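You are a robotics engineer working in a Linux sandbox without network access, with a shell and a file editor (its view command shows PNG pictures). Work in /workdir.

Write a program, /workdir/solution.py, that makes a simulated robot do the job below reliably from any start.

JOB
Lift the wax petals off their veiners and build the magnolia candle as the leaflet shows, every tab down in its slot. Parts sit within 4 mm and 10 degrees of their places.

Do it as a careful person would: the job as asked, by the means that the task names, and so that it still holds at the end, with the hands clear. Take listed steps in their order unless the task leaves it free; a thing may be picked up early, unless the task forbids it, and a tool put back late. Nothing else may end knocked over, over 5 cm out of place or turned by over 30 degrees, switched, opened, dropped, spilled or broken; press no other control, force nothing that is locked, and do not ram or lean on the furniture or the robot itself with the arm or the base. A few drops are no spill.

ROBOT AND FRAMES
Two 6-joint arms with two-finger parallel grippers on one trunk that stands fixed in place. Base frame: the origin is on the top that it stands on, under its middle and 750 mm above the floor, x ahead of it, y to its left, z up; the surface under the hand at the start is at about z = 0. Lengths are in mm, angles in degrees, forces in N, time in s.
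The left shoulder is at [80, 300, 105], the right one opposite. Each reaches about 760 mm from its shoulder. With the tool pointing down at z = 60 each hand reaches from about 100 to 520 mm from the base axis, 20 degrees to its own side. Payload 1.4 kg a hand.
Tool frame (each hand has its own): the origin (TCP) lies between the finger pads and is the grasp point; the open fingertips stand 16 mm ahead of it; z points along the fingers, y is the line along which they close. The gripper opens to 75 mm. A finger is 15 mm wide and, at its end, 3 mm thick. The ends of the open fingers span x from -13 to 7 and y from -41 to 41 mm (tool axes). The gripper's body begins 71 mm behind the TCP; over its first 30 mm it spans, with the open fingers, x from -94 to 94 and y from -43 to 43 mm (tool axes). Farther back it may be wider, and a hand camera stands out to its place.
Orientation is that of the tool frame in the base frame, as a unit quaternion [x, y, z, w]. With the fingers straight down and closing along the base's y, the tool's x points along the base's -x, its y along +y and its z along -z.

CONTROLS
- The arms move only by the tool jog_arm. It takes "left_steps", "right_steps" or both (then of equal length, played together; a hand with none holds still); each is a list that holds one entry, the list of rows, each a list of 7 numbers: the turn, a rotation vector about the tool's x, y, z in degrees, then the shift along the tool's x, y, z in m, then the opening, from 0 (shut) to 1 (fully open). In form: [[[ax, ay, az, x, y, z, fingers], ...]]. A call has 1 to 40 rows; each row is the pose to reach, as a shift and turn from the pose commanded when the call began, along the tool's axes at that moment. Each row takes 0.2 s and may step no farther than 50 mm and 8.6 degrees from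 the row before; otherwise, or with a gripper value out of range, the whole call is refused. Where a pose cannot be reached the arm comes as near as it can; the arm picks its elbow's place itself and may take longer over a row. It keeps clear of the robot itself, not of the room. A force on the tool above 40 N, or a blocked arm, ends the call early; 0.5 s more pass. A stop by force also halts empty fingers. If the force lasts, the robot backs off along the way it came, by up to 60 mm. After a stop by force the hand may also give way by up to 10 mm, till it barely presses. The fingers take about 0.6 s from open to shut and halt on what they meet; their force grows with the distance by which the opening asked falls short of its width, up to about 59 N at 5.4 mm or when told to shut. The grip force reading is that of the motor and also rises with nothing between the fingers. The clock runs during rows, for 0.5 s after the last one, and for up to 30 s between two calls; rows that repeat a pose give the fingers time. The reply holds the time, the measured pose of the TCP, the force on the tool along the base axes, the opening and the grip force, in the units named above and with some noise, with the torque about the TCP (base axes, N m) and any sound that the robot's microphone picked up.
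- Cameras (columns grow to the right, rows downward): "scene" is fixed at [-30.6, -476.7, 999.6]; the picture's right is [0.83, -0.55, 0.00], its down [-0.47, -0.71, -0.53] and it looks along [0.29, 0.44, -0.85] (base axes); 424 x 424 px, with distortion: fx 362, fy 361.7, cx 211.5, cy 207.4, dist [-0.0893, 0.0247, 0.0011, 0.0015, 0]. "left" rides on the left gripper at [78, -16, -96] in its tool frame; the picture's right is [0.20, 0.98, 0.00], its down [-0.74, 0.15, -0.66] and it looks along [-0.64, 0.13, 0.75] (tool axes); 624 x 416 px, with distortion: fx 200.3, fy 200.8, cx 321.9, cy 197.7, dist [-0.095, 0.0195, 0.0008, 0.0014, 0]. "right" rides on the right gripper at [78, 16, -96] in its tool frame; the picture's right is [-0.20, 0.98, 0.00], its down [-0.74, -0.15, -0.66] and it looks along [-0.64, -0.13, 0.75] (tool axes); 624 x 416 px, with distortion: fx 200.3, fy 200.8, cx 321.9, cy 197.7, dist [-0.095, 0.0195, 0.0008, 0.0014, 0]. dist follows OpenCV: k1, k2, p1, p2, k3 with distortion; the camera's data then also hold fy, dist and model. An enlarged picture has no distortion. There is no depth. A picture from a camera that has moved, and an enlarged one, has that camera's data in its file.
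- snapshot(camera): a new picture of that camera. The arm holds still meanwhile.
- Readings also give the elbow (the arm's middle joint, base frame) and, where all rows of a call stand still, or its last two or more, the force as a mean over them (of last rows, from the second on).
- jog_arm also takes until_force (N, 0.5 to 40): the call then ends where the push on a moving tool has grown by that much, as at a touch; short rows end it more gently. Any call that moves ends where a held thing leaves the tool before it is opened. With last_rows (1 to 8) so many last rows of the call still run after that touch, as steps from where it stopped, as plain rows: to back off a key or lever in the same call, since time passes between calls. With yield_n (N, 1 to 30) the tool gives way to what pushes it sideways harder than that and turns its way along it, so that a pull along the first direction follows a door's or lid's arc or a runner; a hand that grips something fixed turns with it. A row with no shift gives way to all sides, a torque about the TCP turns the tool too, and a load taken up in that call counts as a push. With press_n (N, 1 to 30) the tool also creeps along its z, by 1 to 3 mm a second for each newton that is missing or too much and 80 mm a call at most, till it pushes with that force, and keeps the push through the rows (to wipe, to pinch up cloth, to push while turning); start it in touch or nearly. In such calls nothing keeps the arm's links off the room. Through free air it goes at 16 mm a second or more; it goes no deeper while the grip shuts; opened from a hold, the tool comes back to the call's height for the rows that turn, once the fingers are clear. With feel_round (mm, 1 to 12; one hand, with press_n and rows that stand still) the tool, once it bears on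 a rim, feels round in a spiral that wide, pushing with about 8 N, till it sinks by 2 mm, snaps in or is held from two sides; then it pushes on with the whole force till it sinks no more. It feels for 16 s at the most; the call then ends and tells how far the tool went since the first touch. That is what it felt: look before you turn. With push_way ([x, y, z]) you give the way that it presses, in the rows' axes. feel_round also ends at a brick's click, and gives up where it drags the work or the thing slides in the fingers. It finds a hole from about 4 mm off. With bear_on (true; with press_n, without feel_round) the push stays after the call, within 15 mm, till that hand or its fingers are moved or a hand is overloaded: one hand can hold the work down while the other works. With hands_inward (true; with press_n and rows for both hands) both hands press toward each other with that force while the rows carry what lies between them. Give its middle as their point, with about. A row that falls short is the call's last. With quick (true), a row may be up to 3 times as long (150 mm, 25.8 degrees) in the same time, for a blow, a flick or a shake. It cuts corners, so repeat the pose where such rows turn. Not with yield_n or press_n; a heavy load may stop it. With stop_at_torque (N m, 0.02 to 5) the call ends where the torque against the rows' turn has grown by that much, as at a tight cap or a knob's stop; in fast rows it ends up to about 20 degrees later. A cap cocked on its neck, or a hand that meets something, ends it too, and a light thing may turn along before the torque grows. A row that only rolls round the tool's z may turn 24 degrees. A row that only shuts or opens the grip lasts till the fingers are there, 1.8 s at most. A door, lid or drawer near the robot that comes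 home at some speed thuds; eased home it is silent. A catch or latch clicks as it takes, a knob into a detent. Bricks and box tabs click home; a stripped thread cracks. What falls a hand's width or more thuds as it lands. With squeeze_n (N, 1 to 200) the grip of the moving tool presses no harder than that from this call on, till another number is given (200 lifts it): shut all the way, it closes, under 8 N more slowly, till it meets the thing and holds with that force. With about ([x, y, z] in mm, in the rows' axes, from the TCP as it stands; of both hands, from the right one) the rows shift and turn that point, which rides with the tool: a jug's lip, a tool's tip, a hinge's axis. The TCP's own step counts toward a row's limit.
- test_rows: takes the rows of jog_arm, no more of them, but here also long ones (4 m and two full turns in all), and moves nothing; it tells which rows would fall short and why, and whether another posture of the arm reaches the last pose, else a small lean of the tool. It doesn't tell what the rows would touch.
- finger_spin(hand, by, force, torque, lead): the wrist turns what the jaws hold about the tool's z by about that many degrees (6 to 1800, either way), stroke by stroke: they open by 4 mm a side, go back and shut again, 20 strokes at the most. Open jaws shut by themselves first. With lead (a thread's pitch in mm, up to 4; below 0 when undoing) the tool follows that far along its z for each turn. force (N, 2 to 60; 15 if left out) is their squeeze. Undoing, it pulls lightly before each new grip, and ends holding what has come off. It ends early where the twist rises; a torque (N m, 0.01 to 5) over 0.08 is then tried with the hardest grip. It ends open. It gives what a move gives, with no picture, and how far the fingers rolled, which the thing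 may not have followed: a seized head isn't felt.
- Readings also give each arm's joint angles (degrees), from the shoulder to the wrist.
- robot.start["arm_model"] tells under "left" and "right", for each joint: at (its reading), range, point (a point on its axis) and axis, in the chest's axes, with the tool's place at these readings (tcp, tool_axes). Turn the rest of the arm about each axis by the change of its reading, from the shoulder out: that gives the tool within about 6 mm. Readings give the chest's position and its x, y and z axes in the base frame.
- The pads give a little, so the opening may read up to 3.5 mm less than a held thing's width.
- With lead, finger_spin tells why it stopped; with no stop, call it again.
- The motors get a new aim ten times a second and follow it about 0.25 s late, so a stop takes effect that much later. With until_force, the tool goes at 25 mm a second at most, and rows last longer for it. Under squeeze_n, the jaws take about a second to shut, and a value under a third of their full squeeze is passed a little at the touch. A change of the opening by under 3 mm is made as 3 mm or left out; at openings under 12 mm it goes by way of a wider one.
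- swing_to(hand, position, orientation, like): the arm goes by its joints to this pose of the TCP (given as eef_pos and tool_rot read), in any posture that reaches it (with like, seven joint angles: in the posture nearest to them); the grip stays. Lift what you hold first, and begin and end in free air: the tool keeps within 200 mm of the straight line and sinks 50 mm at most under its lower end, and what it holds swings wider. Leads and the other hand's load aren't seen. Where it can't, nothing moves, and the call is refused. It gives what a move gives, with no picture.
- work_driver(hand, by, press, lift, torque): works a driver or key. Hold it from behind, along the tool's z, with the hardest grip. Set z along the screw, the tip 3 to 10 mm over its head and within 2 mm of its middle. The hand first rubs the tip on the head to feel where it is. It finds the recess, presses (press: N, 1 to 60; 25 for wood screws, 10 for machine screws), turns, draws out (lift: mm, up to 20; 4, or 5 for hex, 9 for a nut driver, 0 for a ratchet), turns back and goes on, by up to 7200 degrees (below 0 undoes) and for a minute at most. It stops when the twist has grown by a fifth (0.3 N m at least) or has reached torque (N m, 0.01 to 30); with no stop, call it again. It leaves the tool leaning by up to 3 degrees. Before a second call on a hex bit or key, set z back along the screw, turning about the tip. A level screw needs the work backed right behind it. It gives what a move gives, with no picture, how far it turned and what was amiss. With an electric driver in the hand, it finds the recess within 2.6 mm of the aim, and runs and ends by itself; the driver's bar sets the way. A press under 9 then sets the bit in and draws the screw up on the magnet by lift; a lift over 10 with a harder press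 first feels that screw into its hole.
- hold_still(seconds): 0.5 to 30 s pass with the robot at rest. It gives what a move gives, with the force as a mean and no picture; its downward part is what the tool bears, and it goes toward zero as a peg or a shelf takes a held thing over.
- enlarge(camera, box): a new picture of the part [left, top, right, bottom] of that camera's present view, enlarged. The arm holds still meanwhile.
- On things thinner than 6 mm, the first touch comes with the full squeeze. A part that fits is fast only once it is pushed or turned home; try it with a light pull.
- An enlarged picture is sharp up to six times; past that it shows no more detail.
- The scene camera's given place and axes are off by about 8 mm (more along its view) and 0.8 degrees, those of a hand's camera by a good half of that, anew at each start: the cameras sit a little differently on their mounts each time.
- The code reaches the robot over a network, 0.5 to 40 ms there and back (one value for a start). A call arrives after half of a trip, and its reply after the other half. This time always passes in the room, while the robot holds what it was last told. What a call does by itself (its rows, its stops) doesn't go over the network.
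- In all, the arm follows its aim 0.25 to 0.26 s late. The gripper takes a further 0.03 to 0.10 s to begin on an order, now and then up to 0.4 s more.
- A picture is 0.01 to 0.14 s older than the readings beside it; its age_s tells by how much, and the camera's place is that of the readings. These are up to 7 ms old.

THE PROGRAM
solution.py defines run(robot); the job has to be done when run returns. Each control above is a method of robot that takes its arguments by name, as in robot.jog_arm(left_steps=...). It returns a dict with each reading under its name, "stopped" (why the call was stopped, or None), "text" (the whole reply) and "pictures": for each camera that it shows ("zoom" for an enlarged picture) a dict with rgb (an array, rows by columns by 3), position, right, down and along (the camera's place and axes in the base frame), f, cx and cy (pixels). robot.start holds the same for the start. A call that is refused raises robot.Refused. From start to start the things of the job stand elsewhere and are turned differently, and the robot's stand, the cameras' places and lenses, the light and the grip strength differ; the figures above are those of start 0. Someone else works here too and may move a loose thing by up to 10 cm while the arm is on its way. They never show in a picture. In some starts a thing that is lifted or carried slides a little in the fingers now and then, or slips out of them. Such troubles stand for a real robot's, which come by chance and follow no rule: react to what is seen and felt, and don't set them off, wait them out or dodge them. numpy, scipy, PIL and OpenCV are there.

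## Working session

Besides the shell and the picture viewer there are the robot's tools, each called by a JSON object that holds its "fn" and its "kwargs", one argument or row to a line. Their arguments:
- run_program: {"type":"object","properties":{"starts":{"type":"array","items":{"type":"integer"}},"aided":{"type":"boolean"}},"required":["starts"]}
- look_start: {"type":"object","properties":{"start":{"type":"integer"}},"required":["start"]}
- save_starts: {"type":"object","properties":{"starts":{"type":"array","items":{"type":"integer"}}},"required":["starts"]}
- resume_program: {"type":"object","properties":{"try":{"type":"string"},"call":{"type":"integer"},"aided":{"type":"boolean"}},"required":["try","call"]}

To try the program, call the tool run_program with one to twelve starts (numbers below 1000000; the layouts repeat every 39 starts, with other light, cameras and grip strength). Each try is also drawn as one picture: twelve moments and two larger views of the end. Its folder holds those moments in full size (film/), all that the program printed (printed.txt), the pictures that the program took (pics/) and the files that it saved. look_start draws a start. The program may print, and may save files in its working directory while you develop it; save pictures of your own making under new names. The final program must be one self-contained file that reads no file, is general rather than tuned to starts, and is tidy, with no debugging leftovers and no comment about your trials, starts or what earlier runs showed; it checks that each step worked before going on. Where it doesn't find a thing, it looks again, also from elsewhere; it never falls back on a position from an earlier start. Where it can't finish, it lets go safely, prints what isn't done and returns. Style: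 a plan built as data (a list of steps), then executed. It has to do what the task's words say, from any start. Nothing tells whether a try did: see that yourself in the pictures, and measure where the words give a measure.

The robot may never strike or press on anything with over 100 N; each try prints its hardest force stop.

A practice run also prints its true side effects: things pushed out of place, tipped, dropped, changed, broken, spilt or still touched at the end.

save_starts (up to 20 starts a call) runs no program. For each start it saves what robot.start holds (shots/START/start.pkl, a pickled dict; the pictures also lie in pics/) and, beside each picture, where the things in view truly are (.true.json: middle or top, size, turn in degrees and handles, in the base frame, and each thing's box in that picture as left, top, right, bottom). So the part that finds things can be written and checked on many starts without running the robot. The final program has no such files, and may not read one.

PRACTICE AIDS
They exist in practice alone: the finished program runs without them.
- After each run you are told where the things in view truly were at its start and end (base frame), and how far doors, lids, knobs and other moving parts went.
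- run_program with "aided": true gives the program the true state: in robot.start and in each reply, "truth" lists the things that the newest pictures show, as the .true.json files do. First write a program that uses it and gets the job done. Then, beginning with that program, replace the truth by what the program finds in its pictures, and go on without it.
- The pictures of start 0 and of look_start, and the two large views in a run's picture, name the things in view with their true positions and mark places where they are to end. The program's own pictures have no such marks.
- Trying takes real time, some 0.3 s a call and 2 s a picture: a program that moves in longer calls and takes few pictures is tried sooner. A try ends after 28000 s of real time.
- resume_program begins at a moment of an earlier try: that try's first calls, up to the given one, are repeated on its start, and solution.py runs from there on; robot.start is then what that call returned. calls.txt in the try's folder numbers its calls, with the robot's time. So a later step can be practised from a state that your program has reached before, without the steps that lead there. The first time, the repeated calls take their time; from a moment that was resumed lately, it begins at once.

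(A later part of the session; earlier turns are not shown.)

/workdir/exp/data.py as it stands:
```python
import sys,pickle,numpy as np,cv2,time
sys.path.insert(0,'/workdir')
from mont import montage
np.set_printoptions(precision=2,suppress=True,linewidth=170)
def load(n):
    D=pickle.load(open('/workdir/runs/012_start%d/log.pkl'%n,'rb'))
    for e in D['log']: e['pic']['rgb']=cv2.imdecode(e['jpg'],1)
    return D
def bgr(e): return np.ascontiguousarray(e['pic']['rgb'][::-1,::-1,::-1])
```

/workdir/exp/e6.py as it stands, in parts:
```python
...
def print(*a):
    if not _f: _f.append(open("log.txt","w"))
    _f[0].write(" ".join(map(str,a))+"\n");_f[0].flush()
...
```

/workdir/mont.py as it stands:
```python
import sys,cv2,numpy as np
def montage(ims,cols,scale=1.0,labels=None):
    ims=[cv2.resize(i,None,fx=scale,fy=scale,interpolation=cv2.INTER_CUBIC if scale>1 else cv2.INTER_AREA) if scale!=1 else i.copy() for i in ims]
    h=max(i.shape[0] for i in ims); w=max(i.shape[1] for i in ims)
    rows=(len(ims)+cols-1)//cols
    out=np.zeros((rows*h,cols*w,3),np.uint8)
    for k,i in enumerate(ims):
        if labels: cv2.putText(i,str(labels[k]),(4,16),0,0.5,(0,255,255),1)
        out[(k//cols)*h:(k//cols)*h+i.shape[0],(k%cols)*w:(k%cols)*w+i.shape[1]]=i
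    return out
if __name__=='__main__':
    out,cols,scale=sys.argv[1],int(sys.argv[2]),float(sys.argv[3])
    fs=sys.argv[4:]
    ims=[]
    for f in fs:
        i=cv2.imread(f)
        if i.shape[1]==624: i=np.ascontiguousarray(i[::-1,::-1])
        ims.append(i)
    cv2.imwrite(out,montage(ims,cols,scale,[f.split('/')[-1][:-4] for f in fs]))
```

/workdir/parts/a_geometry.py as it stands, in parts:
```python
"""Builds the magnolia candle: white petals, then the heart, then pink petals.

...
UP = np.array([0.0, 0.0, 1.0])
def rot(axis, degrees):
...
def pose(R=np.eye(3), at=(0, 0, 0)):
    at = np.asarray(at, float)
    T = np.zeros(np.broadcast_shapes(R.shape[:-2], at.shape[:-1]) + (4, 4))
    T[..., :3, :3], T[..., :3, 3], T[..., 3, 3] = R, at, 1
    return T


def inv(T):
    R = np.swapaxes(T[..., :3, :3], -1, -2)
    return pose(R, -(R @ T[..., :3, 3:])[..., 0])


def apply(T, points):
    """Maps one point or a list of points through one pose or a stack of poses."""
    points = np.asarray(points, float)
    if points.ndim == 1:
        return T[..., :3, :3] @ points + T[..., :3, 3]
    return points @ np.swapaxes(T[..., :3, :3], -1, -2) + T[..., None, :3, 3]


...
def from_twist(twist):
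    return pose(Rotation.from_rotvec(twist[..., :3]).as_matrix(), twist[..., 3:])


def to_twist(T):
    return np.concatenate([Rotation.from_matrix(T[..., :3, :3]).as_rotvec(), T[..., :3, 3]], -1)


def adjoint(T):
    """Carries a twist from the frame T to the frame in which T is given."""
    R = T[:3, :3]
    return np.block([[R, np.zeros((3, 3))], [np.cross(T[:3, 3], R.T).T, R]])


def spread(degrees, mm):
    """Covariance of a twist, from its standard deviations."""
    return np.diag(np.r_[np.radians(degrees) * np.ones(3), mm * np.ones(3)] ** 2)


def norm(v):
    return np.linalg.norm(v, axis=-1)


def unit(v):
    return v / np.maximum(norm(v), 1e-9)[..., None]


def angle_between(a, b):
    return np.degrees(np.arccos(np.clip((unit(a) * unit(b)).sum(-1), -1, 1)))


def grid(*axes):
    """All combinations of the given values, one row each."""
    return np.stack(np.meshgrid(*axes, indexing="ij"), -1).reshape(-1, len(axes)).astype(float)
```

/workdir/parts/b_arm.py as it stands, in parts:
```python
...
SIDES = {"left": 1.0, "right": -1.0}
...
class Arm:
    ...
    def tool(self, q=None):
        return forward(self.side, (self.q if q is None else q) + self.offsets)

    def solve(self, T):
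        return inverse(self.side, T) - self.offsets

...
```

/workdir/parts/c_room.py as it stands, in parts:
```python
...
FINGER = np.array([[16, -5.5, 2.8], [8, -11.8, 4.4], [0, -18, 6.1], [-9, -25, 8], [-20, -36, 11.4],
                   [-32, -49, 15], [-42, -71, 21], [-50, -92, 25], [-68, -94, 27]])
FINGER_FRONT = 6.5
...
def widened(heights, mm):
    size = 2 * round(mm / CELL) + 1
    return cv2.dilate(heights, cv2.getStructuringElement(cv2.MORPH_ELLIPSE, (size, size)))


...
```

View /workdir/v/a.png

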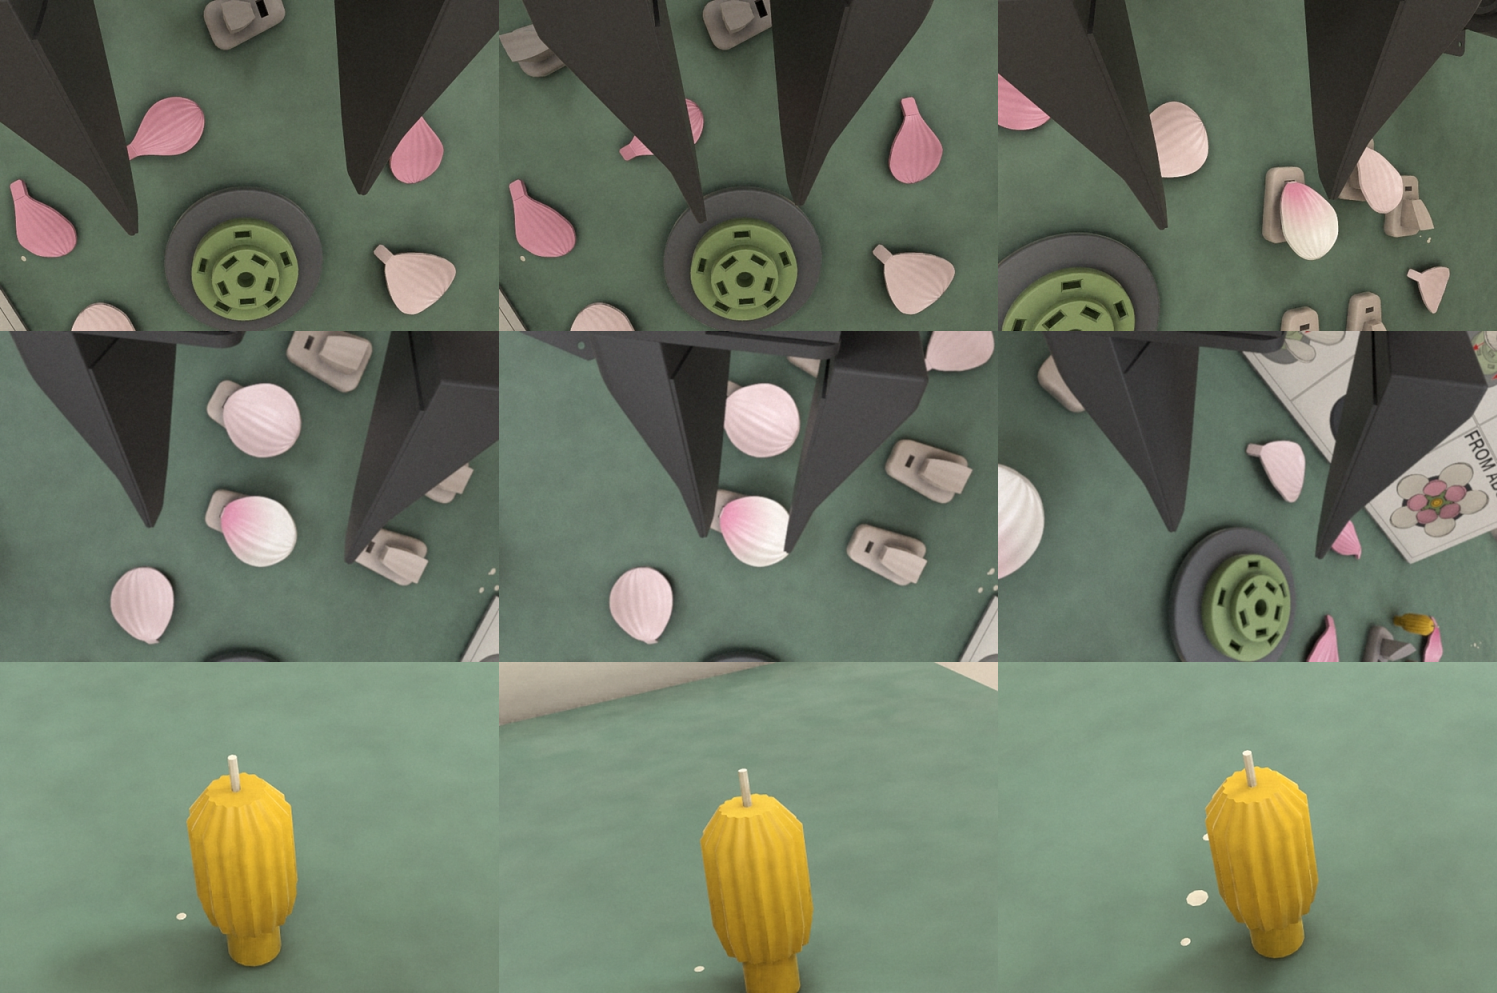

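```bash
cd /workdir; cat > parts/d_shapes.py <<'E'


# ---------------------------------------------------------------- shapes

class Mesh:
    """Closed tubes, each given as a stack of rings. Its tint is the colour mix in which it stands out."""

    def __init__(self, tubes, tint=(0, 0, 0)):
        self.tint, faces, first = np.array(tint, float), [], 0
        self.vertices = np.concatenate([rings.reshape(-1, 3) for rings in tubes])
        for rings in tubes:
            index = first + np.arange(rings[..., 0].size).reshape(rings.shape[:2])
            turned, j = np.roll(index, -1, 1), np.arange(rings.shape[1] // 2 - 1)
            walls = np.stack([index[:-1], turned[:-1], turned[1:], index[1:]], -1).reshape(-1, 4)
            cap = np.c_[j, j + 1, -2 - j, -1 - j]
            quads = np.r_[walls, index[0][cap][:, ::-1], index[-1][cap]]
            triangles = np.r_[quads[:, :3], quads[:, [0, 2, 3]]]
            outward = np.linalg.det(self.vertices[triangles]).sum() > 0
            faces.append(triangles if outward else triangles[:, ::-1])
            first += index.size
        self.faces = np.concatenate(faces)
        a, b, c = self.vertices[self.faces.T]
        self.normals = np.cross(b - a, c - a)
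        self.levels = (self.normals * a).sum(1)
        self.edges = np.stack([self.faces, np.roll(self.faces, -1, 1)], -1).reshape(-1, 2)
        pairs = np.lexsort(np.sort(self.edges, 1).T).reshape(-1, 2)
        self.neighbours = np.zeros(len(self.edges), int)
        self.neighbours[pairs] = pairs[:, ::-1] // 3

    def facing(self, eye):
        return self.normals @ eye > self.levels

    def outline(self, eye):
        """Points of the outline seen from eye, its directions there, and the tint of each."""
        front = self.facing(eye)
        start, end = self.vertices[self.edges[np.repeat(front, 3) & ~front[self.neighbours]].T]
        seen_length = np.cumsum(norm(np.cross(end - start, unit(start - eye))))
        share = np.interp(np.arange(0.7, seen_length[-1], OUTLINE_STEP), np.r_[0, seen_length],
                          np.arange(len(start) + 1))
        k = share.astype(int)
        way = (end - start)[k]
        return start[k] + (share - k)[:, None] * way, unit(way), np.tile(self.tint, (len(k), 1))


def round_rings(profile, sides=24):
    circle = rot("z", np.arange(sides) * 360 / sides)[:, :, 0]
    return np.array([radius * circle + height * UP for radius, height in profile])


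def box_rings(sections):
    """Rings from sections given as x from, x to, y from, y to, z."""
    return np.array([[[a, c, z], [b, c, z], [b, d, z], [a, d, z]] for a, b, c, d, z in sections], float)


OUTLINE_STEP = 1.5
BLADE_KNOTS = np.array([0, .07, .15, .25, .35, .45, .55, .65, .75, .83, .9, .95, .985, 1])
BLADE_RINGS = np.r_[0, .035, .07, .11, np.arange(.15, .86, .05), .88, .91, .935, .955, .972, .985, .995]


def blade_rings(length, leans, root, half_widths, cups, across=9):
    """A blade that rises from its root along z and leans toward x, its rims cupped inward."""
    along = np.linspace(0, 1, 201)
    lean = np.radians(CubicSpline(np.linspace(0, 1, len(leans)), leans)(along))
    heading = np.c_[np.sin(lean), 0 * lean, np.cos(lean)]
    spine = [root[0], 0, root[1]] + (np.cumsum(heading, 0) - (heading + heading[0]) / 2) * length / 200
    pick = np.round(BLADE_RINGS * 200).astype(int)
    inward = np.cross(heading[pick], [0, 1, 0])[:, None]
    width, cup = (CubicSpline(-np.sqrt(1 - BLADE_KNOTS), np.r_[values, 0])(-np.sqrt(1 - BLADE_RINGS))[:, None, None]
                  for values in (half_widths, cups))
    v = np.linspace(-1, 1, across)[:, None]
    middle = spine[pick, None] + inward * cup * v ** 2 + width * v * [0, 1, 0]
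    return np.concatenate([middle + 1.45 * inward, (middle - 1.45 * inward)[:, ::-1]], 1)


def tab_rings(length, half_thickness, half_width):
    x, y = half_thickness, half_width
    return box_rings([(-x, x, 1 - y, y - 1, -length), (-x, x, -y, y, 2 - length),
                      (-x, x, -y, y, -length / 2), (-x, x, -y, y, 0)])


@dataclass(eq=False)
class Kind:
    """A sort of part. Its origin is at the top of its tab, and z points up when it is seated."""
    name: str
    body: np.ndarray
    tab: np.ndarray
    tint: tuple

    def __post_init__(self):
        self.mesh, self.crown = Mesh([self.body, self.tab], self.tint), Mesh([self.body], self.tint)
        self.middle = (self.body.max((0, 1)) + self.body.min((0, 1))) / 2
        self.foot = self.tab[0].mean(0)


def petal(name, tint, tab, **blade):
    return Kind(name, blade_rings(**blade), tab_rings(*tab), tint)


WHITE = petal(
    "white petal", (1, -0.8, 0), (13.9, 1.93, 4.85), length=69.63, leans=(32.9, 63.9, 65.9, 45.4), root=(-0.85, -1.1),
    half_widths=(3.6, 10.55, 15.51, 20.71, 24.67, 27.17, 28.13, 27.74, 25.71, 22.56, 18.16, 13.21, 7.08),
    cups=(-0.23, 0.58, 1.6, 2.7, 4.83, 7.22, 7.72, 6.92, 6.62, 5.49, 3.42, 1.51, 0.24))
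PINK = petal(
    "pink petal", (0.7, -1, 0.4), (11.06, 1.84, 5.07), length=60.38, leans=(12.5, 39.2, 42.8, 25.3), root=(-1.13, -1.84),
    half_widths=(5.24, 5.27, 7.33, 11.19, 15.15, 18.32, 20.05, 20.04, 18.63, 16.33, 13.1, 9.5, 4.95),
    cups=(-0.78, 0.31, 0.59, 0.61, 1.44, 3.52, 4.62, 3.86, 3.77, 3.35, 1.96, 0.64, 0.07))
HEART = Kind("heart", round_rings([(8, 0), (10.2, 9), (10.2, 25), (6.5, 34)]),
             round_rings([(5.3, -12), (5.3, 0)]), (0.8, 0, -0.8))

OUTER_SLOTS = [pose(rot("z", a), rot("z", a) @ [32, 0, 28]) for a in range(36, 360, 72)]
INNER_SLOTS = [pose(rot("z", a), rot("z", a) @ [18, 0, 36]) for a in range(0, 360, 72)]
CENTRE_HOLE = pose(at=(0, 0, 36))
SLOT_HALF_SIZE, CHAMFER = np.array([2.22, 5.32, 0]), 1.22


class FlowerBase(Mesh):
    """The base, known by the mouths of its slots and the rims of its lower tier and its dish."""

    def __init__(self):
        super().__init__([round_rings([(62, 0), (62, 12), (40, 13), (39, 27), (24, 27), (23, 35)])])
        mouth = [(n, u) for n in ([1, 0, 0], [-1, 0, 0]) for u in (-.7, -.35, 0, .35, .7)]
        mouth += [(n, u) for n in ([0, 1, 0], [0, -1, 0]) for u in (-.4, .4)]
        normals = np.array([n for n, _ in mouth], float)
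        points = SLOT_HALF_SIZE * (normals + np.cross(UP, normals) * [[u] for _, u in mouth]) - CHAMFER * UP
        slots = np.array(OUTER_SLOTS + INNER_SLOTS)
        self.mouths = apply(slots, points).reshape(-1, 3)
        self.mouth_normals = (normals @ slots[:, :3, :3].transpose(0, 2, 1)).reshape(-1, 3)

    def outline(self, eye):
        sight, out = unit(eye - self.mouths), rot("z", np.arange(0, 360, 4))[:, :, 0]
        clear = ((UP - self.mouth_normals) * sight).sum(1) > 0.42
        edges = [(self.mouths, self.mouth_normals, clear, (0, -0.6, 0))]
        for radius, height, fillet, tint in ((40.12, 28, 1.3, (0, 1, -1)), (62, 14, 2.2, (-1, 1.5, -1))):
            centres = out * (radius - fillet) + (height - fillet) * UP
            sight = unit(eye - centres)
            lean = (sight * out).sum(1, keepdims=True)
            sign = 1 if radius < 50 else -1
            edges.append((centres + fillet * unit(out * sight[:, 2:] - lean * UP), out, lean[:, 0] < -0.05,
                          sign * np.array(tint)))
        edges.append((out * 40.12 + 14 * UP, out, out @ eye - 40.12 > 0.1 * norm(eye), (0, 1, -1)))
        return (np.concatenate([points[seen] for points, _, seen, _ in edges]),
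                np.concatenate([np.cross(UP, normals[seen]) for _, normals, seen, _ in edges]),
                np.concatenate([np.tile(tint, (seen.sum(), 1)) for _, _, seen, tint in edges]))


BASE = FlowerBase()


def finger_mesh(width):
    sections = [(back, FINGER_FRONT, width / 2, width / 2 + thickness, z) for z, back, thickness in FINGER]
    return Mesh([box_rings(sections), box_rings(sections) * [1, -1, 1]], (0, -1, 0))
E
cat > parts/e_vision.py <<'E'


# ---------------------------------------------------------------- vision

@dataclass
class Estimate:
    """A pose, the covariance of a twist in its own frame, and the share of its outline that was found."""
    pose: np.ndarray
    cov: np.ndarray
    score: float = 0.0

    def loosened(self, degrees, mm, about=(0, 0, 0)):
        """The same, less sure by turns and shifts along the base axes about a point of the body."""
        carry = adjoint(pose(self.pose[:3, :3].T, about))
        return Estimate(self.pose, self.cov + carry @ spread(degrees, mm) @ carry.T, self.score)


def guess(T, degrees, mm, about=(0, 0, 0)):
    return Estimate(T, np.zeros((6, 6))).loosened(degrees, mm, about)


def sample(image, uv, interpolation=cv2.INTER_LINEAR):
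    flat = uv.reshape(-1, 2).astype(np.float32)
    padded = np.resize(flat, (len(flat) // 1000 + 1, 1000, 2))
    values = cv2.remap(image, padded, None, interpolation)
    return values.reshape((-1,) + image.shape[2:])[:len(flat)].reshape(uv.shape[:-1] + image.shape[2:])


class Picture:
    """A picture from a hand's camera; it is placed by that arm's present calibration."""

    def __init__(self, arm, data):
        self.arm, self.q, self.width, self.rgb = arm, arm.q, arm.width, data.get("rgb")
        self.focal = np.array([data["f"], data.get("fy", data["f"])])
        self.centre = np.array([data["cx"], data["cy"]])
        self.distortion = np.array(data.get("dist", np.zeros(5)), float)
        self.size = np.array(self.rgb.shape[1::-1])

    @property
    def camera(self):
        return self.arm.tool(self.q) @ self.arm.mount

    def pixels(self, local):
        """Where points in the camera's frame show in the picture."""
        flat = local[..., :2] / np.maximum(local[..., 2:], 1.0)
        if self.distortion.any():
            r2 = np.minimum((flat ** 2).sum(-1, keepdims=True), 6)
            flat = flat * (1 + self.distortion[0] * r2 + self.distortion[1] * r2 ** 2)
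        return flat * self.focal + self.centre

    def project(self, points):
        return self.pixels(apply(inv(self.camera), points))

    def inside(self, uv, border=0):
        return ((uv >= border) & (uv <= self.size - 1 - border)).all(-1)

    def lookup(self, image, points):
        return sample(image, self.project(points), cv2.INTER_NEAREST)

    def at_height(self, uv, height):
        """The points at a given height that show at these pixels."""
        flat = ((np.reshape(uv, (-1, 1, 2)) - self.centre) / self.focal)
        flat = cv2.undistortPoints(flat, np.eye(3), self.distortion)[:, 0]
        camera = self.camera
        rays = np.c_[flat, np.ones(len(flat))] @ camera[:3, :3].T
        return camera[:3, 3] + rays * (height - camera[2, 3]) / np.minimum(rays[:, 2:], -1e-3)

    def hand(self):
        return finger_mesh(self.width), self.arm.tool(self.q)

    def depths(self, bodies, behind=None):
        """Distance to the nearest of the (mesh, pose) pairs at each pixel."""
        image, corners, view = np.full(self.size[::-1], 1e4, np.float32), [np.zeros((0, 3, 3))], inv(self.camera)
        for mesh, T in bodies:
            corners.append(apply(view @ T, mesh.vertices)[mesh.faces[mesh.facing(inv(view @ T)[:3, 3])]])
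        corners = np.concatenate(corners)
        uv = self.pixels(corners)
        shown = (corners[..., 2].min(1) > 10) & (uv.max(1) > 0).all(1) & (uv.min(1) < self.size).all(1)
        depth, uv = corners[shown, :, 2].mean(1), np.round(uv[shown] * 16).astype(np.int32)
        for k in np.argsort(-depth):
            cv2.fillConvexPoly(image, uv[k], float(depth[k]), cv2.LINE_8, 4)
        return image if behind is None else np.minimum(image, behind)


def find_edges(picture, uv, normals, tints, reach):
    """Offset in pixels along each normal to the best edge within reach, and that edge's contrast."""
    step = max(0.5, reach / 14)
    offsets = step * np.arange(-int(reach / step) - 4, int(reach / step) + 5)
    line = uv[:, None] + offsets[:, None] * normals[:, None]
    aside = (normals[:, None, ::-1] * [1, -1]) * max(1.0, step)
    colours = sum(sample(picture.rgb, line + k * aside).astype(np.float32) for k in (-1, 0, 1)) * picture.arm.balance
    profile = (colours * tints[:, None]).sum(2) / (colours.mean((1, 2))[:, None] + 60)
    fall = -gaussian_filter1d(profile, max(0.8 / step, 0.8), axis=1, order=1) * max(2 / step, 2)
    k = (fall * np.exp(-0.35 * (offsets / reach) ** 2))[:, 3:-3].argmax(1) + 3
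    before, peak, after = (fall[np.arange(len(k)), k + i] for i in (-1, 0, 1))
    between = np.clip(0.5 * (before - after) / np.minimum(before - 2 * peak + after, -1e-9), -1, 1)
    return offsets[k] + step * between, peak * (peak >= np.maximum(before, after))


def visible_outline(picture, body, T, cover):
    """The outline of a body (meshes with poses) at pose T, without what it hides itself or cover hides."""
    view = inv(picture.camera) @ T
    parts = []
    for mesh, P in body:
        points, ways, tints = mesh.outline(inv(view @ P)[:3, 3])
        parts.append((apply(P, points), ways @ P[:3, :3].T, tints, np.full(len(points), mesh is BASE)))
    points, ways, tints, engraved = map(np.concatenate, zip(*parts))
    uv, normals, depth = outline_in_picture(picture, view, points, ways)
    own = picture.depths([(mesh, T @ P) for mesh, P in body if mesh is not BASE])
    beyond = sample(own, uv + 2.5 * normals, cv2.INTER_NEAREST)
    outer = np.where(engraved, beyond > depth, beyond > depth + 15)
    seen = picture.inside(uv, 4) & (sample(cover, uv, cv2.INTER_NEAREST) > depth - 2)
    return points[outer & seen], ways[outer & seen], tints[outer & seen], outer.sum()


def outline_in_picture(picture, view, points, ways):
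    local = apply(view, points)
    uv = picture.pixels(local)
    way = unit(picture.pixels(local + 0.1 * ways @ view[:3, :3].T) - uv)
    return uv, way[:, ::-1] * [-1, 1], local[:, 2]


def cover_of(picture, others=()):
    """Depths of the fingers and of other bodies, a little widened."""
    return cv2.erode(picture.depths([picture.hand(), *others]), np.ones((11, 11), np.uint8))


def track(picture, body, prior, cover, reaches=(4, 2.5, 1.5, 0.8, 0.6)):
    """Fits a body's outline to the edges in an enlarged picture, searching within each reach (mm) in turn."""
    T, prior_weight = prior.pose, np.linalg.inv(prior.cov)
    for turn, reach in enumerate(reaches):
        if turn % 2 == 0:
            points, ways, tints, whole = visible_outline(picture, body, T, cover)
            if len(points) < 12:
                return Estimate(prior.pose, prior.cov)
        view = inv(picture.camera) @ T
        uv, normals, depth = outline_in_picture(picture, view, points, ways)
        scale = picture.focal[0] / depth
        offsets, contrast = find_edges(picture, uv, normals, tints, max(reach * np.median(scale), 2))
        gradient = np.c_[normals, -(normals * (uv - picture.centre)).sum(1) / picture.focal[0]] @ view[:3, :3]
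        J, gaps, step = np.c_[np.cross(points, gradient), gradient], offsets / scale, np.zeros(6)
        trust, noise = np.clip(contrast / 0.05 - 0.5, 0, 1), max(reach / 4, 0.12, 0.4 / np.median(scale))
        for _ in range(5):
            agreement = trust / (1 + ((gaps - J @ step) / noise) ** 2)
            weighted = J.T * agreement / (3 * noise) ** 2
            information = weighted @ J + prior_weight
            step = np.linalg.solve(information, weighted @ gaps + prior_weight @ to_twist(inv(T) @ prior.pose))
        T = T @ from_twist(step)
    found = trust * np.exp(-0.5 * ((gaps - J @ step) / (2 * noise)) ** 2)
    return Estimate(T, np.linalg.inv(information), found.sum() / max(len(points), 0.4 * whole))
E
cat > build.sh <<'E'
#!/bin/bash
cd /workdir; cat parts/*.py > lib.py
E
chmod +x build.sh; ./build.sh
cat >> exp/data.py <<'E'
from lib import *
class FakeArm(Arm):
    def __init__(s,name,mount):
        s.name=name;s.side=SIDES[name];s.offsets=np.zeros(6);s.mount_error=np.zeros(6);s.nominal_mount=mount;s.balance=np.ones(3,np.float32)
def pictures(n):
    D=load(n);A={h:FakeArm(h,D['mount'][h]) for h in SIDES};P=[]
    for e in D['log']:
        a=A[e['arm']];a.q=e['q'];a.width=e['width'];p=Picture(a,e['pic']);p.tag=e['tag'];p.X=e['X'];P.append(p)
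    return A,P,D['things']
def draw(p,uvs,scale=1.5,crop=None,r=1.0):
    im=cv2.resize(np.ascontiguousarray(p.rgb[:,:,::-1]),None,fx=scale,fy=scale,interpolation=cv2.INTER_CUBIC)
    cols=[(255,0,0),(0,0,255),(0,255,255),(255,255,0),(255,0,255)]*9
    for c,uv in zip(cols,uvs):
        for u in uv:
            if np.isfinite(u).all() and abs(u).max()<5000: cv2.circle(im,tuple(np.round(((u+0.5)*scale-0.5)*16).astype(int)),int(16*r),c,-1,cv2.LINE_AA,4)
    if crop is not None:
        a=np.concatenate(uvs);lo=np.maximum(((a.min(0)-crop)*scale).astype(int),0);hi=((a.max(0)+crop)*scale).astype(int);im=im[lo[1]:hi[1],lo[0]:hi[0]]
    return np.ascontiguousarray(im[::-1,::-1])
def outl(p,body,T,cover=None):
    pts=visible_outline(p,body,T,cover_of(p) if cover is None else cover)[0];return p.project(apply(T,pts))
E
python3 -c "
import sys;sys.path.insert(0,'exp')
from data import *
for n in (3,4,5,8,10,13):
    A,P,th=pictures(n)
    print(n,[t['yaw'] for t in th if t['name']=='flower base'])
    for h in A:
        o=[]
        for p in P:
            if p.arm.name==h and p.tag=='survey':
                c=p.rgb.reshape(-1,3).astype(float)+1;m=(c[:,1]>1.08*c[:,0])&(c[:,1]>1.03*c[:,2])&(c[:,1]>50);c=c[m];o.append([np.median(c[:,0]/c[:,1]),np.median(c[:,2]/c[:,1]),np.median(c[:,1])])
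        o=np.array(o);print(h,o.mean(0),o.std(0)*100)
"
```

```text
3 [-90.0]
left [  0.86   0.87 104.29] [  0.11   0.22 345.23]
right [  0.87   0.83 108.  ] [  0.34   0.33 607.1 ]
4 [-90.0]
left [  0.83   0.87 107.14] [  0.14   0.46 941.77]
right [  0.8    0.88 116.57] [  0.14   0.32 925.6 ]
5 [-90.0]
left [  0.9    0.8  117.86] [  0.21   0.39 875.75]
right [  0.84   0.83 126.14] [  0.21   0.16 524.89]
8 [-90.0]
left [  0.85   0.84 103.83] [  0.15   0.36 494.69]
right [  0.87   0.81 111.86] [  0.22   0.13 695.76]
10 [-90.0]
left [ 0.85  0.86 99.29] [  0.2    0.34 572.5 ]
right [  0.82   0.9  114.14] [  0.23   0.1  394.35]
13 [-90.0]
left [  0.83   0.86 106.43] [  0.29   0.28 384.92]
right [  0.88   0.85 106.71] [  0.25   0.17 647.44]
```

```bash
cd /workdir; cat > parts/f_finding.py <<'E'


# ---------------------------------------------------------------- finding things

TABLE_COLOUR = np.array([0.85, 1, 0.85], np.float32)
BASE_BODY = [(BASE, np.eye(4))]
BASE_MIDDLE = np.array([0, 0, 30.0])


def white_balance(picture):
    """Gains that give the green table its usual colour in this camera."""
    colours = picture.rgb.reshape(-1, 3) + np.float32(1)
    ratios = colours / colours[:, 1:2]
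    green = (ratios[:, 0] < 0.94) & (ratios[:, 2] < 0.96) & (colours[:, 1] > 50)
    return TABLE_COLOUR / np.median(ratios[green], 0) if green.mean() > 0.03 else picture.arm.balance


def chroma(picture, blur=0.7):
    """Log ratios of red and blue to green, zero on the table, and the brightness of green."""
    colours = cv2.GaussianBlur(picture.rgb * picture.arm.balance, (0, 0), blur)
    red, green, blue = np.moveaxis(np.log(colours / TABLE_COLOUR + 2), -1, 0)
    return red - green, blue - green, colours[..., 1]


def pixels_per_mm(picture, point):
    return picture.focal[0] / max(apply(inv(picture.camera), point)[2], 20)


def match(picture, image, poses, probes, weights, reach, step):
    """Slides each pose over the table to where its weighted probes score best in the image."""
    steps = np.arange(-reach, reach + 0.1, step)
    shifts, middle = grid(steps, steps, [0]), apply(poses, probes.mean(0)).mean(0)
    slide = (picture.project(middle + shifts) - picture.project(middle))[:, None]
    image = cv2.GaussianBlur(image.astype(np.float32), (0, 0), 0.6 * step * pixels_per_mm(picture, middle))
    scores = np.array([sample(image, uv + slide) @ weights for uv in picture.project(apply(poses, probes))])
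    return pose(at=shifts[scores.argmax(1)]) @ poses, scores.max(1)


def lime_spots(picture):
    """Places on the table where a patch of the base's colour and size shows, the likeliest first."""
    red, blue, green = chroma(picture)
    lime = cv2.morphologyEx(np.uint8((blue < -0.2) & (red < 0.13) & (green > 35)), cv2.MORPH_CLOSE, np.ones((5, 5)))
    spots = []
    for contour in cv2.findContours(lime, cv2.RETR_EXTERNAL, cv2.CHAIN_APPROX_NONE)[0]:
        if len(contour) > 30:
            rim = picture.at_height(cv2.convexHull(contour), 25)
            (x, y), radius = cv2.minEnclosingCircle(np.float32(rim[:, :2]))
            area = cv2.contourArea(np.float32(rim[:, :2]))
            if 30 < radius < 62 and area > 1800 and 100 < x < 650 and abs(y) < 550:
                spots.append((abs(radius - 43) / 10 - area / (np.pi * radius ** 2) * 3, x, y))
    return [np.array([x, y, BASE_MIDDLE[2]]) for _, x, y in sorted(spots)]


def find_base(picture, spot):
    """The base's pose, as an arm that may not be calibrated yet sees it near the given spot."""
    ring = lambda radius, height, first: rot("z", np.arange(first, 360, 72))[:, :, 0] * radius + height * UP
    dark = np.concatenate([ring(32, 27, 36), ring(18, 35, 0), ring(0, 35, 0), ring(52, 14, 0), ring(52, 14, 36)])
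    bright = np.concatenate([ring(32, 28, 0), ring(32, 28, 14), ring(32, 28, 58), ring(20, 36, 36), ring(11, 36, 0)])
    lime = (picture.rgb * picture.arm.balance) @ np.float32([0, 1, -1])
    lime = np.clip(lime / np.percentile(lime, 98), 0.3, 0.8)
    yaw, nearer = grid(np.arange(-36, 36, 6), np.arange(-0.12, 0.13, 0.06)).T
    poses = pose(rot("z", yaw), spot - BASE_MIDDLE + nearer[:, None] * (picture.camera[:3, 3] - spot))
    probes, weights = np.r_[dark, bright], np.r_[-np.ones(len(dark)), np.ones(len(bright))]
    poses, scores = match(picture, lime, poses, probes, weights, 40, 2.5)
    cover = cover_of(picture)
    fits = [track(picture, BASE_BODY, guess(poses[k], 5, 15, BASE_MIDDLE), cover, (3, 2.5, 2, 1.5, 1, 0.6, 0.6))
            for k in np.argsort(-scores)[:3]]
    return max(fits, key=lambda fit: fit.score)


def calibrate(arms, sightings, base):
    """Fits the joints' offsets, the cameras' mounts and the base's place to (picture, pose seen, cov) sightings."""
    sizes = np.tile(np.r_[np.full(6, 2.5), np.radians([0.6] * 3), np.full(3, 3.0)], len(arms))
    whitening = [np.linalg.cholesky(np.linalg.inv(cov)).T for _, _, cov in sightings]

    def placed(x):
        for arm, values in zip(arms, (x[3:] * sizes).reshape(-1, 12)):
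            arm.offsets, arm.mount_error = values[:6], values[6:]
        return pose(rot("z", x[2]), [x[0], x[1], 0])

    def residuals(x):
        T, errors = placed(x), [x[3:]]
        for (picture, seen, _), whiten in zip(sightings, whitening):
            error = inv(picture.camera @ seen) @ T
            fifths = np.round(np.degrees(np.arctan2(error[1, 0], error[0, 0])) / 72)
            error = whiten @ to_twist(error @ pose(rot("z", -72 * fifths)))
            errors.append(error / (1 + error @ error / 40) ** 0.25)
        return np.concatenate(errors)

    present = np.concatenate([np.r_[arm.offsets, arm.mount_error] for arm in arms]) / sizes
    start = np.r_[base[:2, 3], np.degrees(np.arctan2(base[1, 0], base[0, 0])), present]
    return placed(least_squares(residuals, start, ftol=1e-4, max_nfev=25).x)
E
./build.sh; cat > exp/t2.py <<'E'
from data import *
out={};ims=[]
for n in (3,4,5,8,10,13):
    A,P,th=pictures(n);B=[t for t in th if t['name']=='flower base'][0]['centre'];print('start',n,B)
    for h,a in A.items(): a.balance=white_balance([p for p in P if p.arm is a][0])
    print([[tuple(np.round(s[:2]-B[:2]).astype(int).tolist()) for s in lime_spots(p)] for p in P if p.tag=='survey'])
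    S=[];t0=time.process_time();sc=[]
    for p in P:
        if p.tag=='base':
            f=find_base(p,np.r_[B[:2],30.]);sc.append(f.score)
            if f.score>0.5: S.append((p,inv(p.camera)@f.pose,f.loosened(0.2,0.8).cov))
            else: ims.append(draw(p,[outl(p,BASE_BODY,f.pose)],0.6))
    t1=time.process_time();print(np.array(sc),(t1-t0)/len(sc))
    base=calibrate(list(A.values()),S,S[0][0].camera@S[0][1]);print('cal',time.process_time()-t1,base[:2,3]-B[:2],np.degrees(np.arctan2(base[1,0],base[0,0])))
    for h,a in A.items():
        E=np.array([np.r_[angle_between((p.camera@s)[:3,2],UP),(p.camera@s)[:3,3]-base[:3,3]] for p,s,c in S if p.arm is a])
        print(h,a.offsets,np.degrees(a.mount_error[:3]),a.mount_error[3:],'rms',np.sqrt((E**2).mean(0)))
    out[n]=(base,{h:(a.offsets,a.mount_error,a.balance) for h,a in A.items()})
pickle.dump(out,open('exp/cal.pkl','wb'))
if ims: cv2.imwrite('v/a.png',montage(ims[:16],4))
E
python3 exp/t2.py
```

```text
start 3 [335.0, -55.0, 18.0]
[[(-9, 6)], [(-16, -18)], [], [], [(13, -11)], [(-12, -11)], [(-4, -26)], [], [(-10, 7)], [], [], [(4, 22)], [(-5, 4)], [(-2, 7)]]
[0.85 0.8  0.78 0.79 0.83 0.79 0.17 0.76 0.8  0.75 0.74 0.75 0.74 0.77 0.78 0.77 0.68] 0.08776204982352942
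cal 0.39323127300000005 [ 9.02 -2.09] -0.3110118960057614
left [-0.75  0.54 -0.71 -1.89  1.55  2.04] [-0.04 -0.26 -0.11] [  0.95   0.6  -13.73] rms [0.4  0.98 1.18 0.76]
right [-0.85  0.02  0.22 -2.17  1.61 -4.43] [-0.27  0.27 -0.05] [-0.37 -2.    3.7 ] rms [0.57 0.84 0.86 0.78]
start 4 [285.0, 95.0, 18.0]
[[(-6, -3)], [(-6, 4)], [], [(5, -1)], [], [(-3, -4)], [(-7, 8)], [], [(-2, -2)], [], [], [(10, -3)], [(2, 6)], [(4, 6)]]
[0.85 0.85 0.34 0.79 0.83 0.78 0.84 0.8  0.82 0.7  0.78 0.76 0.75 0.74 0.76 0.75 0.78 0.71] 0.08863997544444446
cal 0.411307785 [ 3.55 -2.14] -1.1433670307165589
left [-0.78  0.05  0.06 -1.62  0.39  2.52] [ 0.23 -0.18 -0.12] [ 1.6  -3.43 -1.19] rms [0.4  0.93 0.8  0.79]
right [-1.75  0.54  0.18  1.27  0.71  1.06] [ 0.25  0.25 -0.14] [ 3.68  2.03 -6.48] rms [0.57 1.15 0.9  0.93]
start 5 [335.0, -155.0, 18.0]
[[(-1, 8)], [], [], [], [(10, 6)], [(-3, 0)], [(5, 4), (302, 7)], [], [(-7, 1)], [], [], [], [(2, -4)], [(3, -7), (267, -5)]]
[0.82 0.85 0.81 0.79 0.81 0.81 0.74 0.78 0.79 0.85 0.81 0.83 0.81 0.82 0.8  0.81] 0.08580259100000004
cal 0.39234658099999997 [-0.02 -2.7 ] -0.4370667850137381
left [-0.48  0.66 -0.17 -0.8   0.5   2.63] [-0.91  0.23  0.64] [-1.85  2.77 -7.47] rms [0.46 1.68 0.84 0.83]
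right [-0.72  0.11  0.08  0.52  0.59 -2.72] [-0.14  0.33 -0.06] [ 1.15  0.78 -3.28] rms [0.39 1.14 0.85 0.61]
start 8 [335.0, -155.0, 18.0]
[[(-5, 6)], [], [], [], [(11, -2)], [(-11, 3), (248, 1)], [(15, 3)], [], [(0, -9)], [], [], [(-12, 11)], [(5, 0)]]
[0.85 0.75 0.8  0.77 0.8  0.8  0.74 0.76 0.81 0.74 0.77 0.74 0.71 0.77 0.75 0.66] 0.08800755143750005
cal 0.40252362899999916 [ 0.67 -1.11] -0.1309300694214563
left [ 0.33  0.67  0.46 -0.3   0.1  -0.62] [-0.32  0.14 -0.26] [ 3.32 -1.69 -8.13] rms [0.41 1.29 1.26 0.72]
right [-0.85 -0.03  0.36 -0.07  1.03  0.32] [-0.44  0.25 -0.39] [5.82 1.45 2.97] rms [0.34 1.18 0.84 0.65]
start 10 [335.0, 245.0, 18.0]
[[(-6, -13)], [(-18, -6)], [(-10, 1)], [], [(-12, 3)], [(2, -14), (247, -22)], [(2, -19), (256, -18)], [], [(-13, 12)], [], [], [], [(1, 6)], [(-6, 9)]]
[0.85 0.86 0.81 0.83 0.85 0.79 0.82 0.8  0.75 0.71 0.8  0.78 0.79 0.77 0.86] 0.08709777760000001
cal 0.4727489140000003 [-1.33  2.18] 0.047331746077577695
left [-0.41 -0.46  0.7  -0.29  1.41  1.79] [ 0.12  0.22 -0.05] [2.59 4.63 8.76] rms [0.23 0.41 0.61 0.44]
right [-0.24  0.75  0.16  0.39  0.08  2.64] [-0.2  -0.03 -0.14] [ 2.94  5.49 -3.3 ] rms [0.59 1.45 0.92 0.94]
start 13 [335.0, 145.0, 18.0]
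[[(1, -3)], [], [], [], [(0, 18)], [(-9, -4)], [(-4, -2)], [], [(5, 10)], [], [], [(-6, 22)], [(-3, 5)], [(0, -1)]]
[0.7  0.66 0.78 0.78 0.77 0.69 0.74 0.84 0.79 0.73 0.68 0.71 0.74 0.77 0.79 0.75] 0.08474396706249998
cal 0.39680453499999935 [ 4.37 -2.38] -0.13125124176086791
left [ 0.12 -0.13  0.24 -1.25 -0.13 -2.17] [-0.08 -0.08 -0.33] [0.36 6.75 0.75] rms [0.39 0.68 0.93 0.92]
right [ 0.05  1.32 -0.55  0.17 -1.61 -1.23] [0.33 0.32 0.24] [-0.5  -2.61  2.66] rms [0.57 1.6  1.48 1.48]
```

```bash
cd /workdir; cat >> exp/data.py <<'E'
def calibrated(n):
    A,P,th=pictures(n);base,c=pickle.load(open('/workdir/exp/cal.pkl','rb'))[n]
    for h,a in A.items(): a.offsets,a.mount_error,a.balance=c[h]
    return A,P,th,base
E
sed -i 's/np.radians(\[0.6\] \* 3), np.full(3, 3.0)\]/np.radians([0.5] * 3), 3, 3, 8]/' parts/f_finding.py; ./build.sh; python3 exp/t2.py | grep -v '^\['; python3 -c "
import sys;sys.path.insert(0,'exp')
from data import *
ims=[]
for n in (3,5,13):
    A,P,th,base=calibrated(n)
    for h in A:
      for p in [p for p in P if p.tag=='fingers' and p.arm.name==h][:2]:
        m,T=p.hand();ims.append(draw(p,[outl(p,[(m,np.eye(4))],T,np.full((414,624),1e4,np.float32))],1.0)[:320,60:560])
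cv2.imwrite('v/a.png',montage(ims,3))
"
```

```text
start 3 [335.0, -55.0, 18.0]
cal 0.462047246 [ 8.94 -1.76] -0.28915183380578374
left [-0.73  0.56 -0.65 -1.94  1.55  2.11] [-0.06 -0.23 -0.15] [  0.81   0.77 -14.27] rms [0.4  0.96 1.16 0.72]
right [-0.81  0.02  0.17 -2.13  1.62 -4.46] [-0.27  0.24 -0.01] [-0.29 -2.11  3.96] rms [0.57 0.88 0.85 0.76]
start 4 [285.0, 95.0, 18.0]
cal 0.48019904899999943 [ 3.45 -2.27] -1.1567715541846937
left [-0.8   0.05  0.06 -1.63  0.39  2.52] [ 0.22 -0.17 -0.13] [ 1.58 -3.46 -1.21] rms [0.4  0.94 0.8  0.79]
right [-1.75  0.54  0.22  1.24  0.71  0.99] [ 0.23  0.2  -0.09] [ 3.85  2.05 -6.8 ] rms [0.57 1.12 0.89 0.92]
start 5 [335.0, -155.0, 18.0]
cal 0.3990718959999997 [-0.13 -2.6 ] -0.4271149662929504
left [-0.49  0.67 -0.14 -0.83  0.5   2.73] [-0.91  0.29  0.55] [-2.03  2.89 -7.79] rms [0.46 1.65 0.86 0.81]
right [-0.7   0.11  0.11  0.5   0.59 -2.78] [-0.14  0.29 -0.  ] [ 1.3   0.82 -3.4 ] rms [0.4  1.13 0.84 0.62]
start 8 [335.0, -155.0, 18.0]
cal 0.3963579250000002 [ 0.69 -0.92] -0.11602327059189445
left [ 0.34  0.7   0.49 -0.34  0.1  -0.66] [-0.33  0.1  -0.22] [ 3.39 -1.51 -8.56] rms [0.4  1.29 1.28 0.67]
right [-0.82 -0.03  0.33 -0.06  1.03  0.22] [-0.43  0.17 -0.3 ] [6.06 1.42 3.1 ] rms [0.35 1.19 0.84 0.63]
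start 10 [335.0, 245.0, 18.0]
cal 0.4735991139999989 [-1.19  1.92] 0.019718359362759313
left [-0.46 -0.44  0.6  -0.22  1.4   1.7 ] [0.13 0.17 0.  ] [2.76 4.43 9.13] rms [0.23 0.49 0.58 0.41]
right [-0.26  0.75  0.2   0.36  0.08  2.61] [-0.2  -0.04 -0.12] [ 2.99  5.58 -3.52] rms [0.59 1.43 0.94 0.93]
start 13 [335.0, 145.0, 18.0]
cal 0.4003626380000007 [ 4.42 -2.33] -0.12826005387961129
left [ 0.13 -0.13  0.24 -1.24 -0.13 -2.22] [-0.07 -0.12 -0.28] [0.45 6.75 0.79] rms [0.39 0.68 0.93 0.93]
right [ 0.04  1.32 -0.56  0.17 -1.61 -1.23] [0.33 0.31 0.23] [-0.48 -2.69  2.76] rms [0.57 1.6  1.48 1.48]
```

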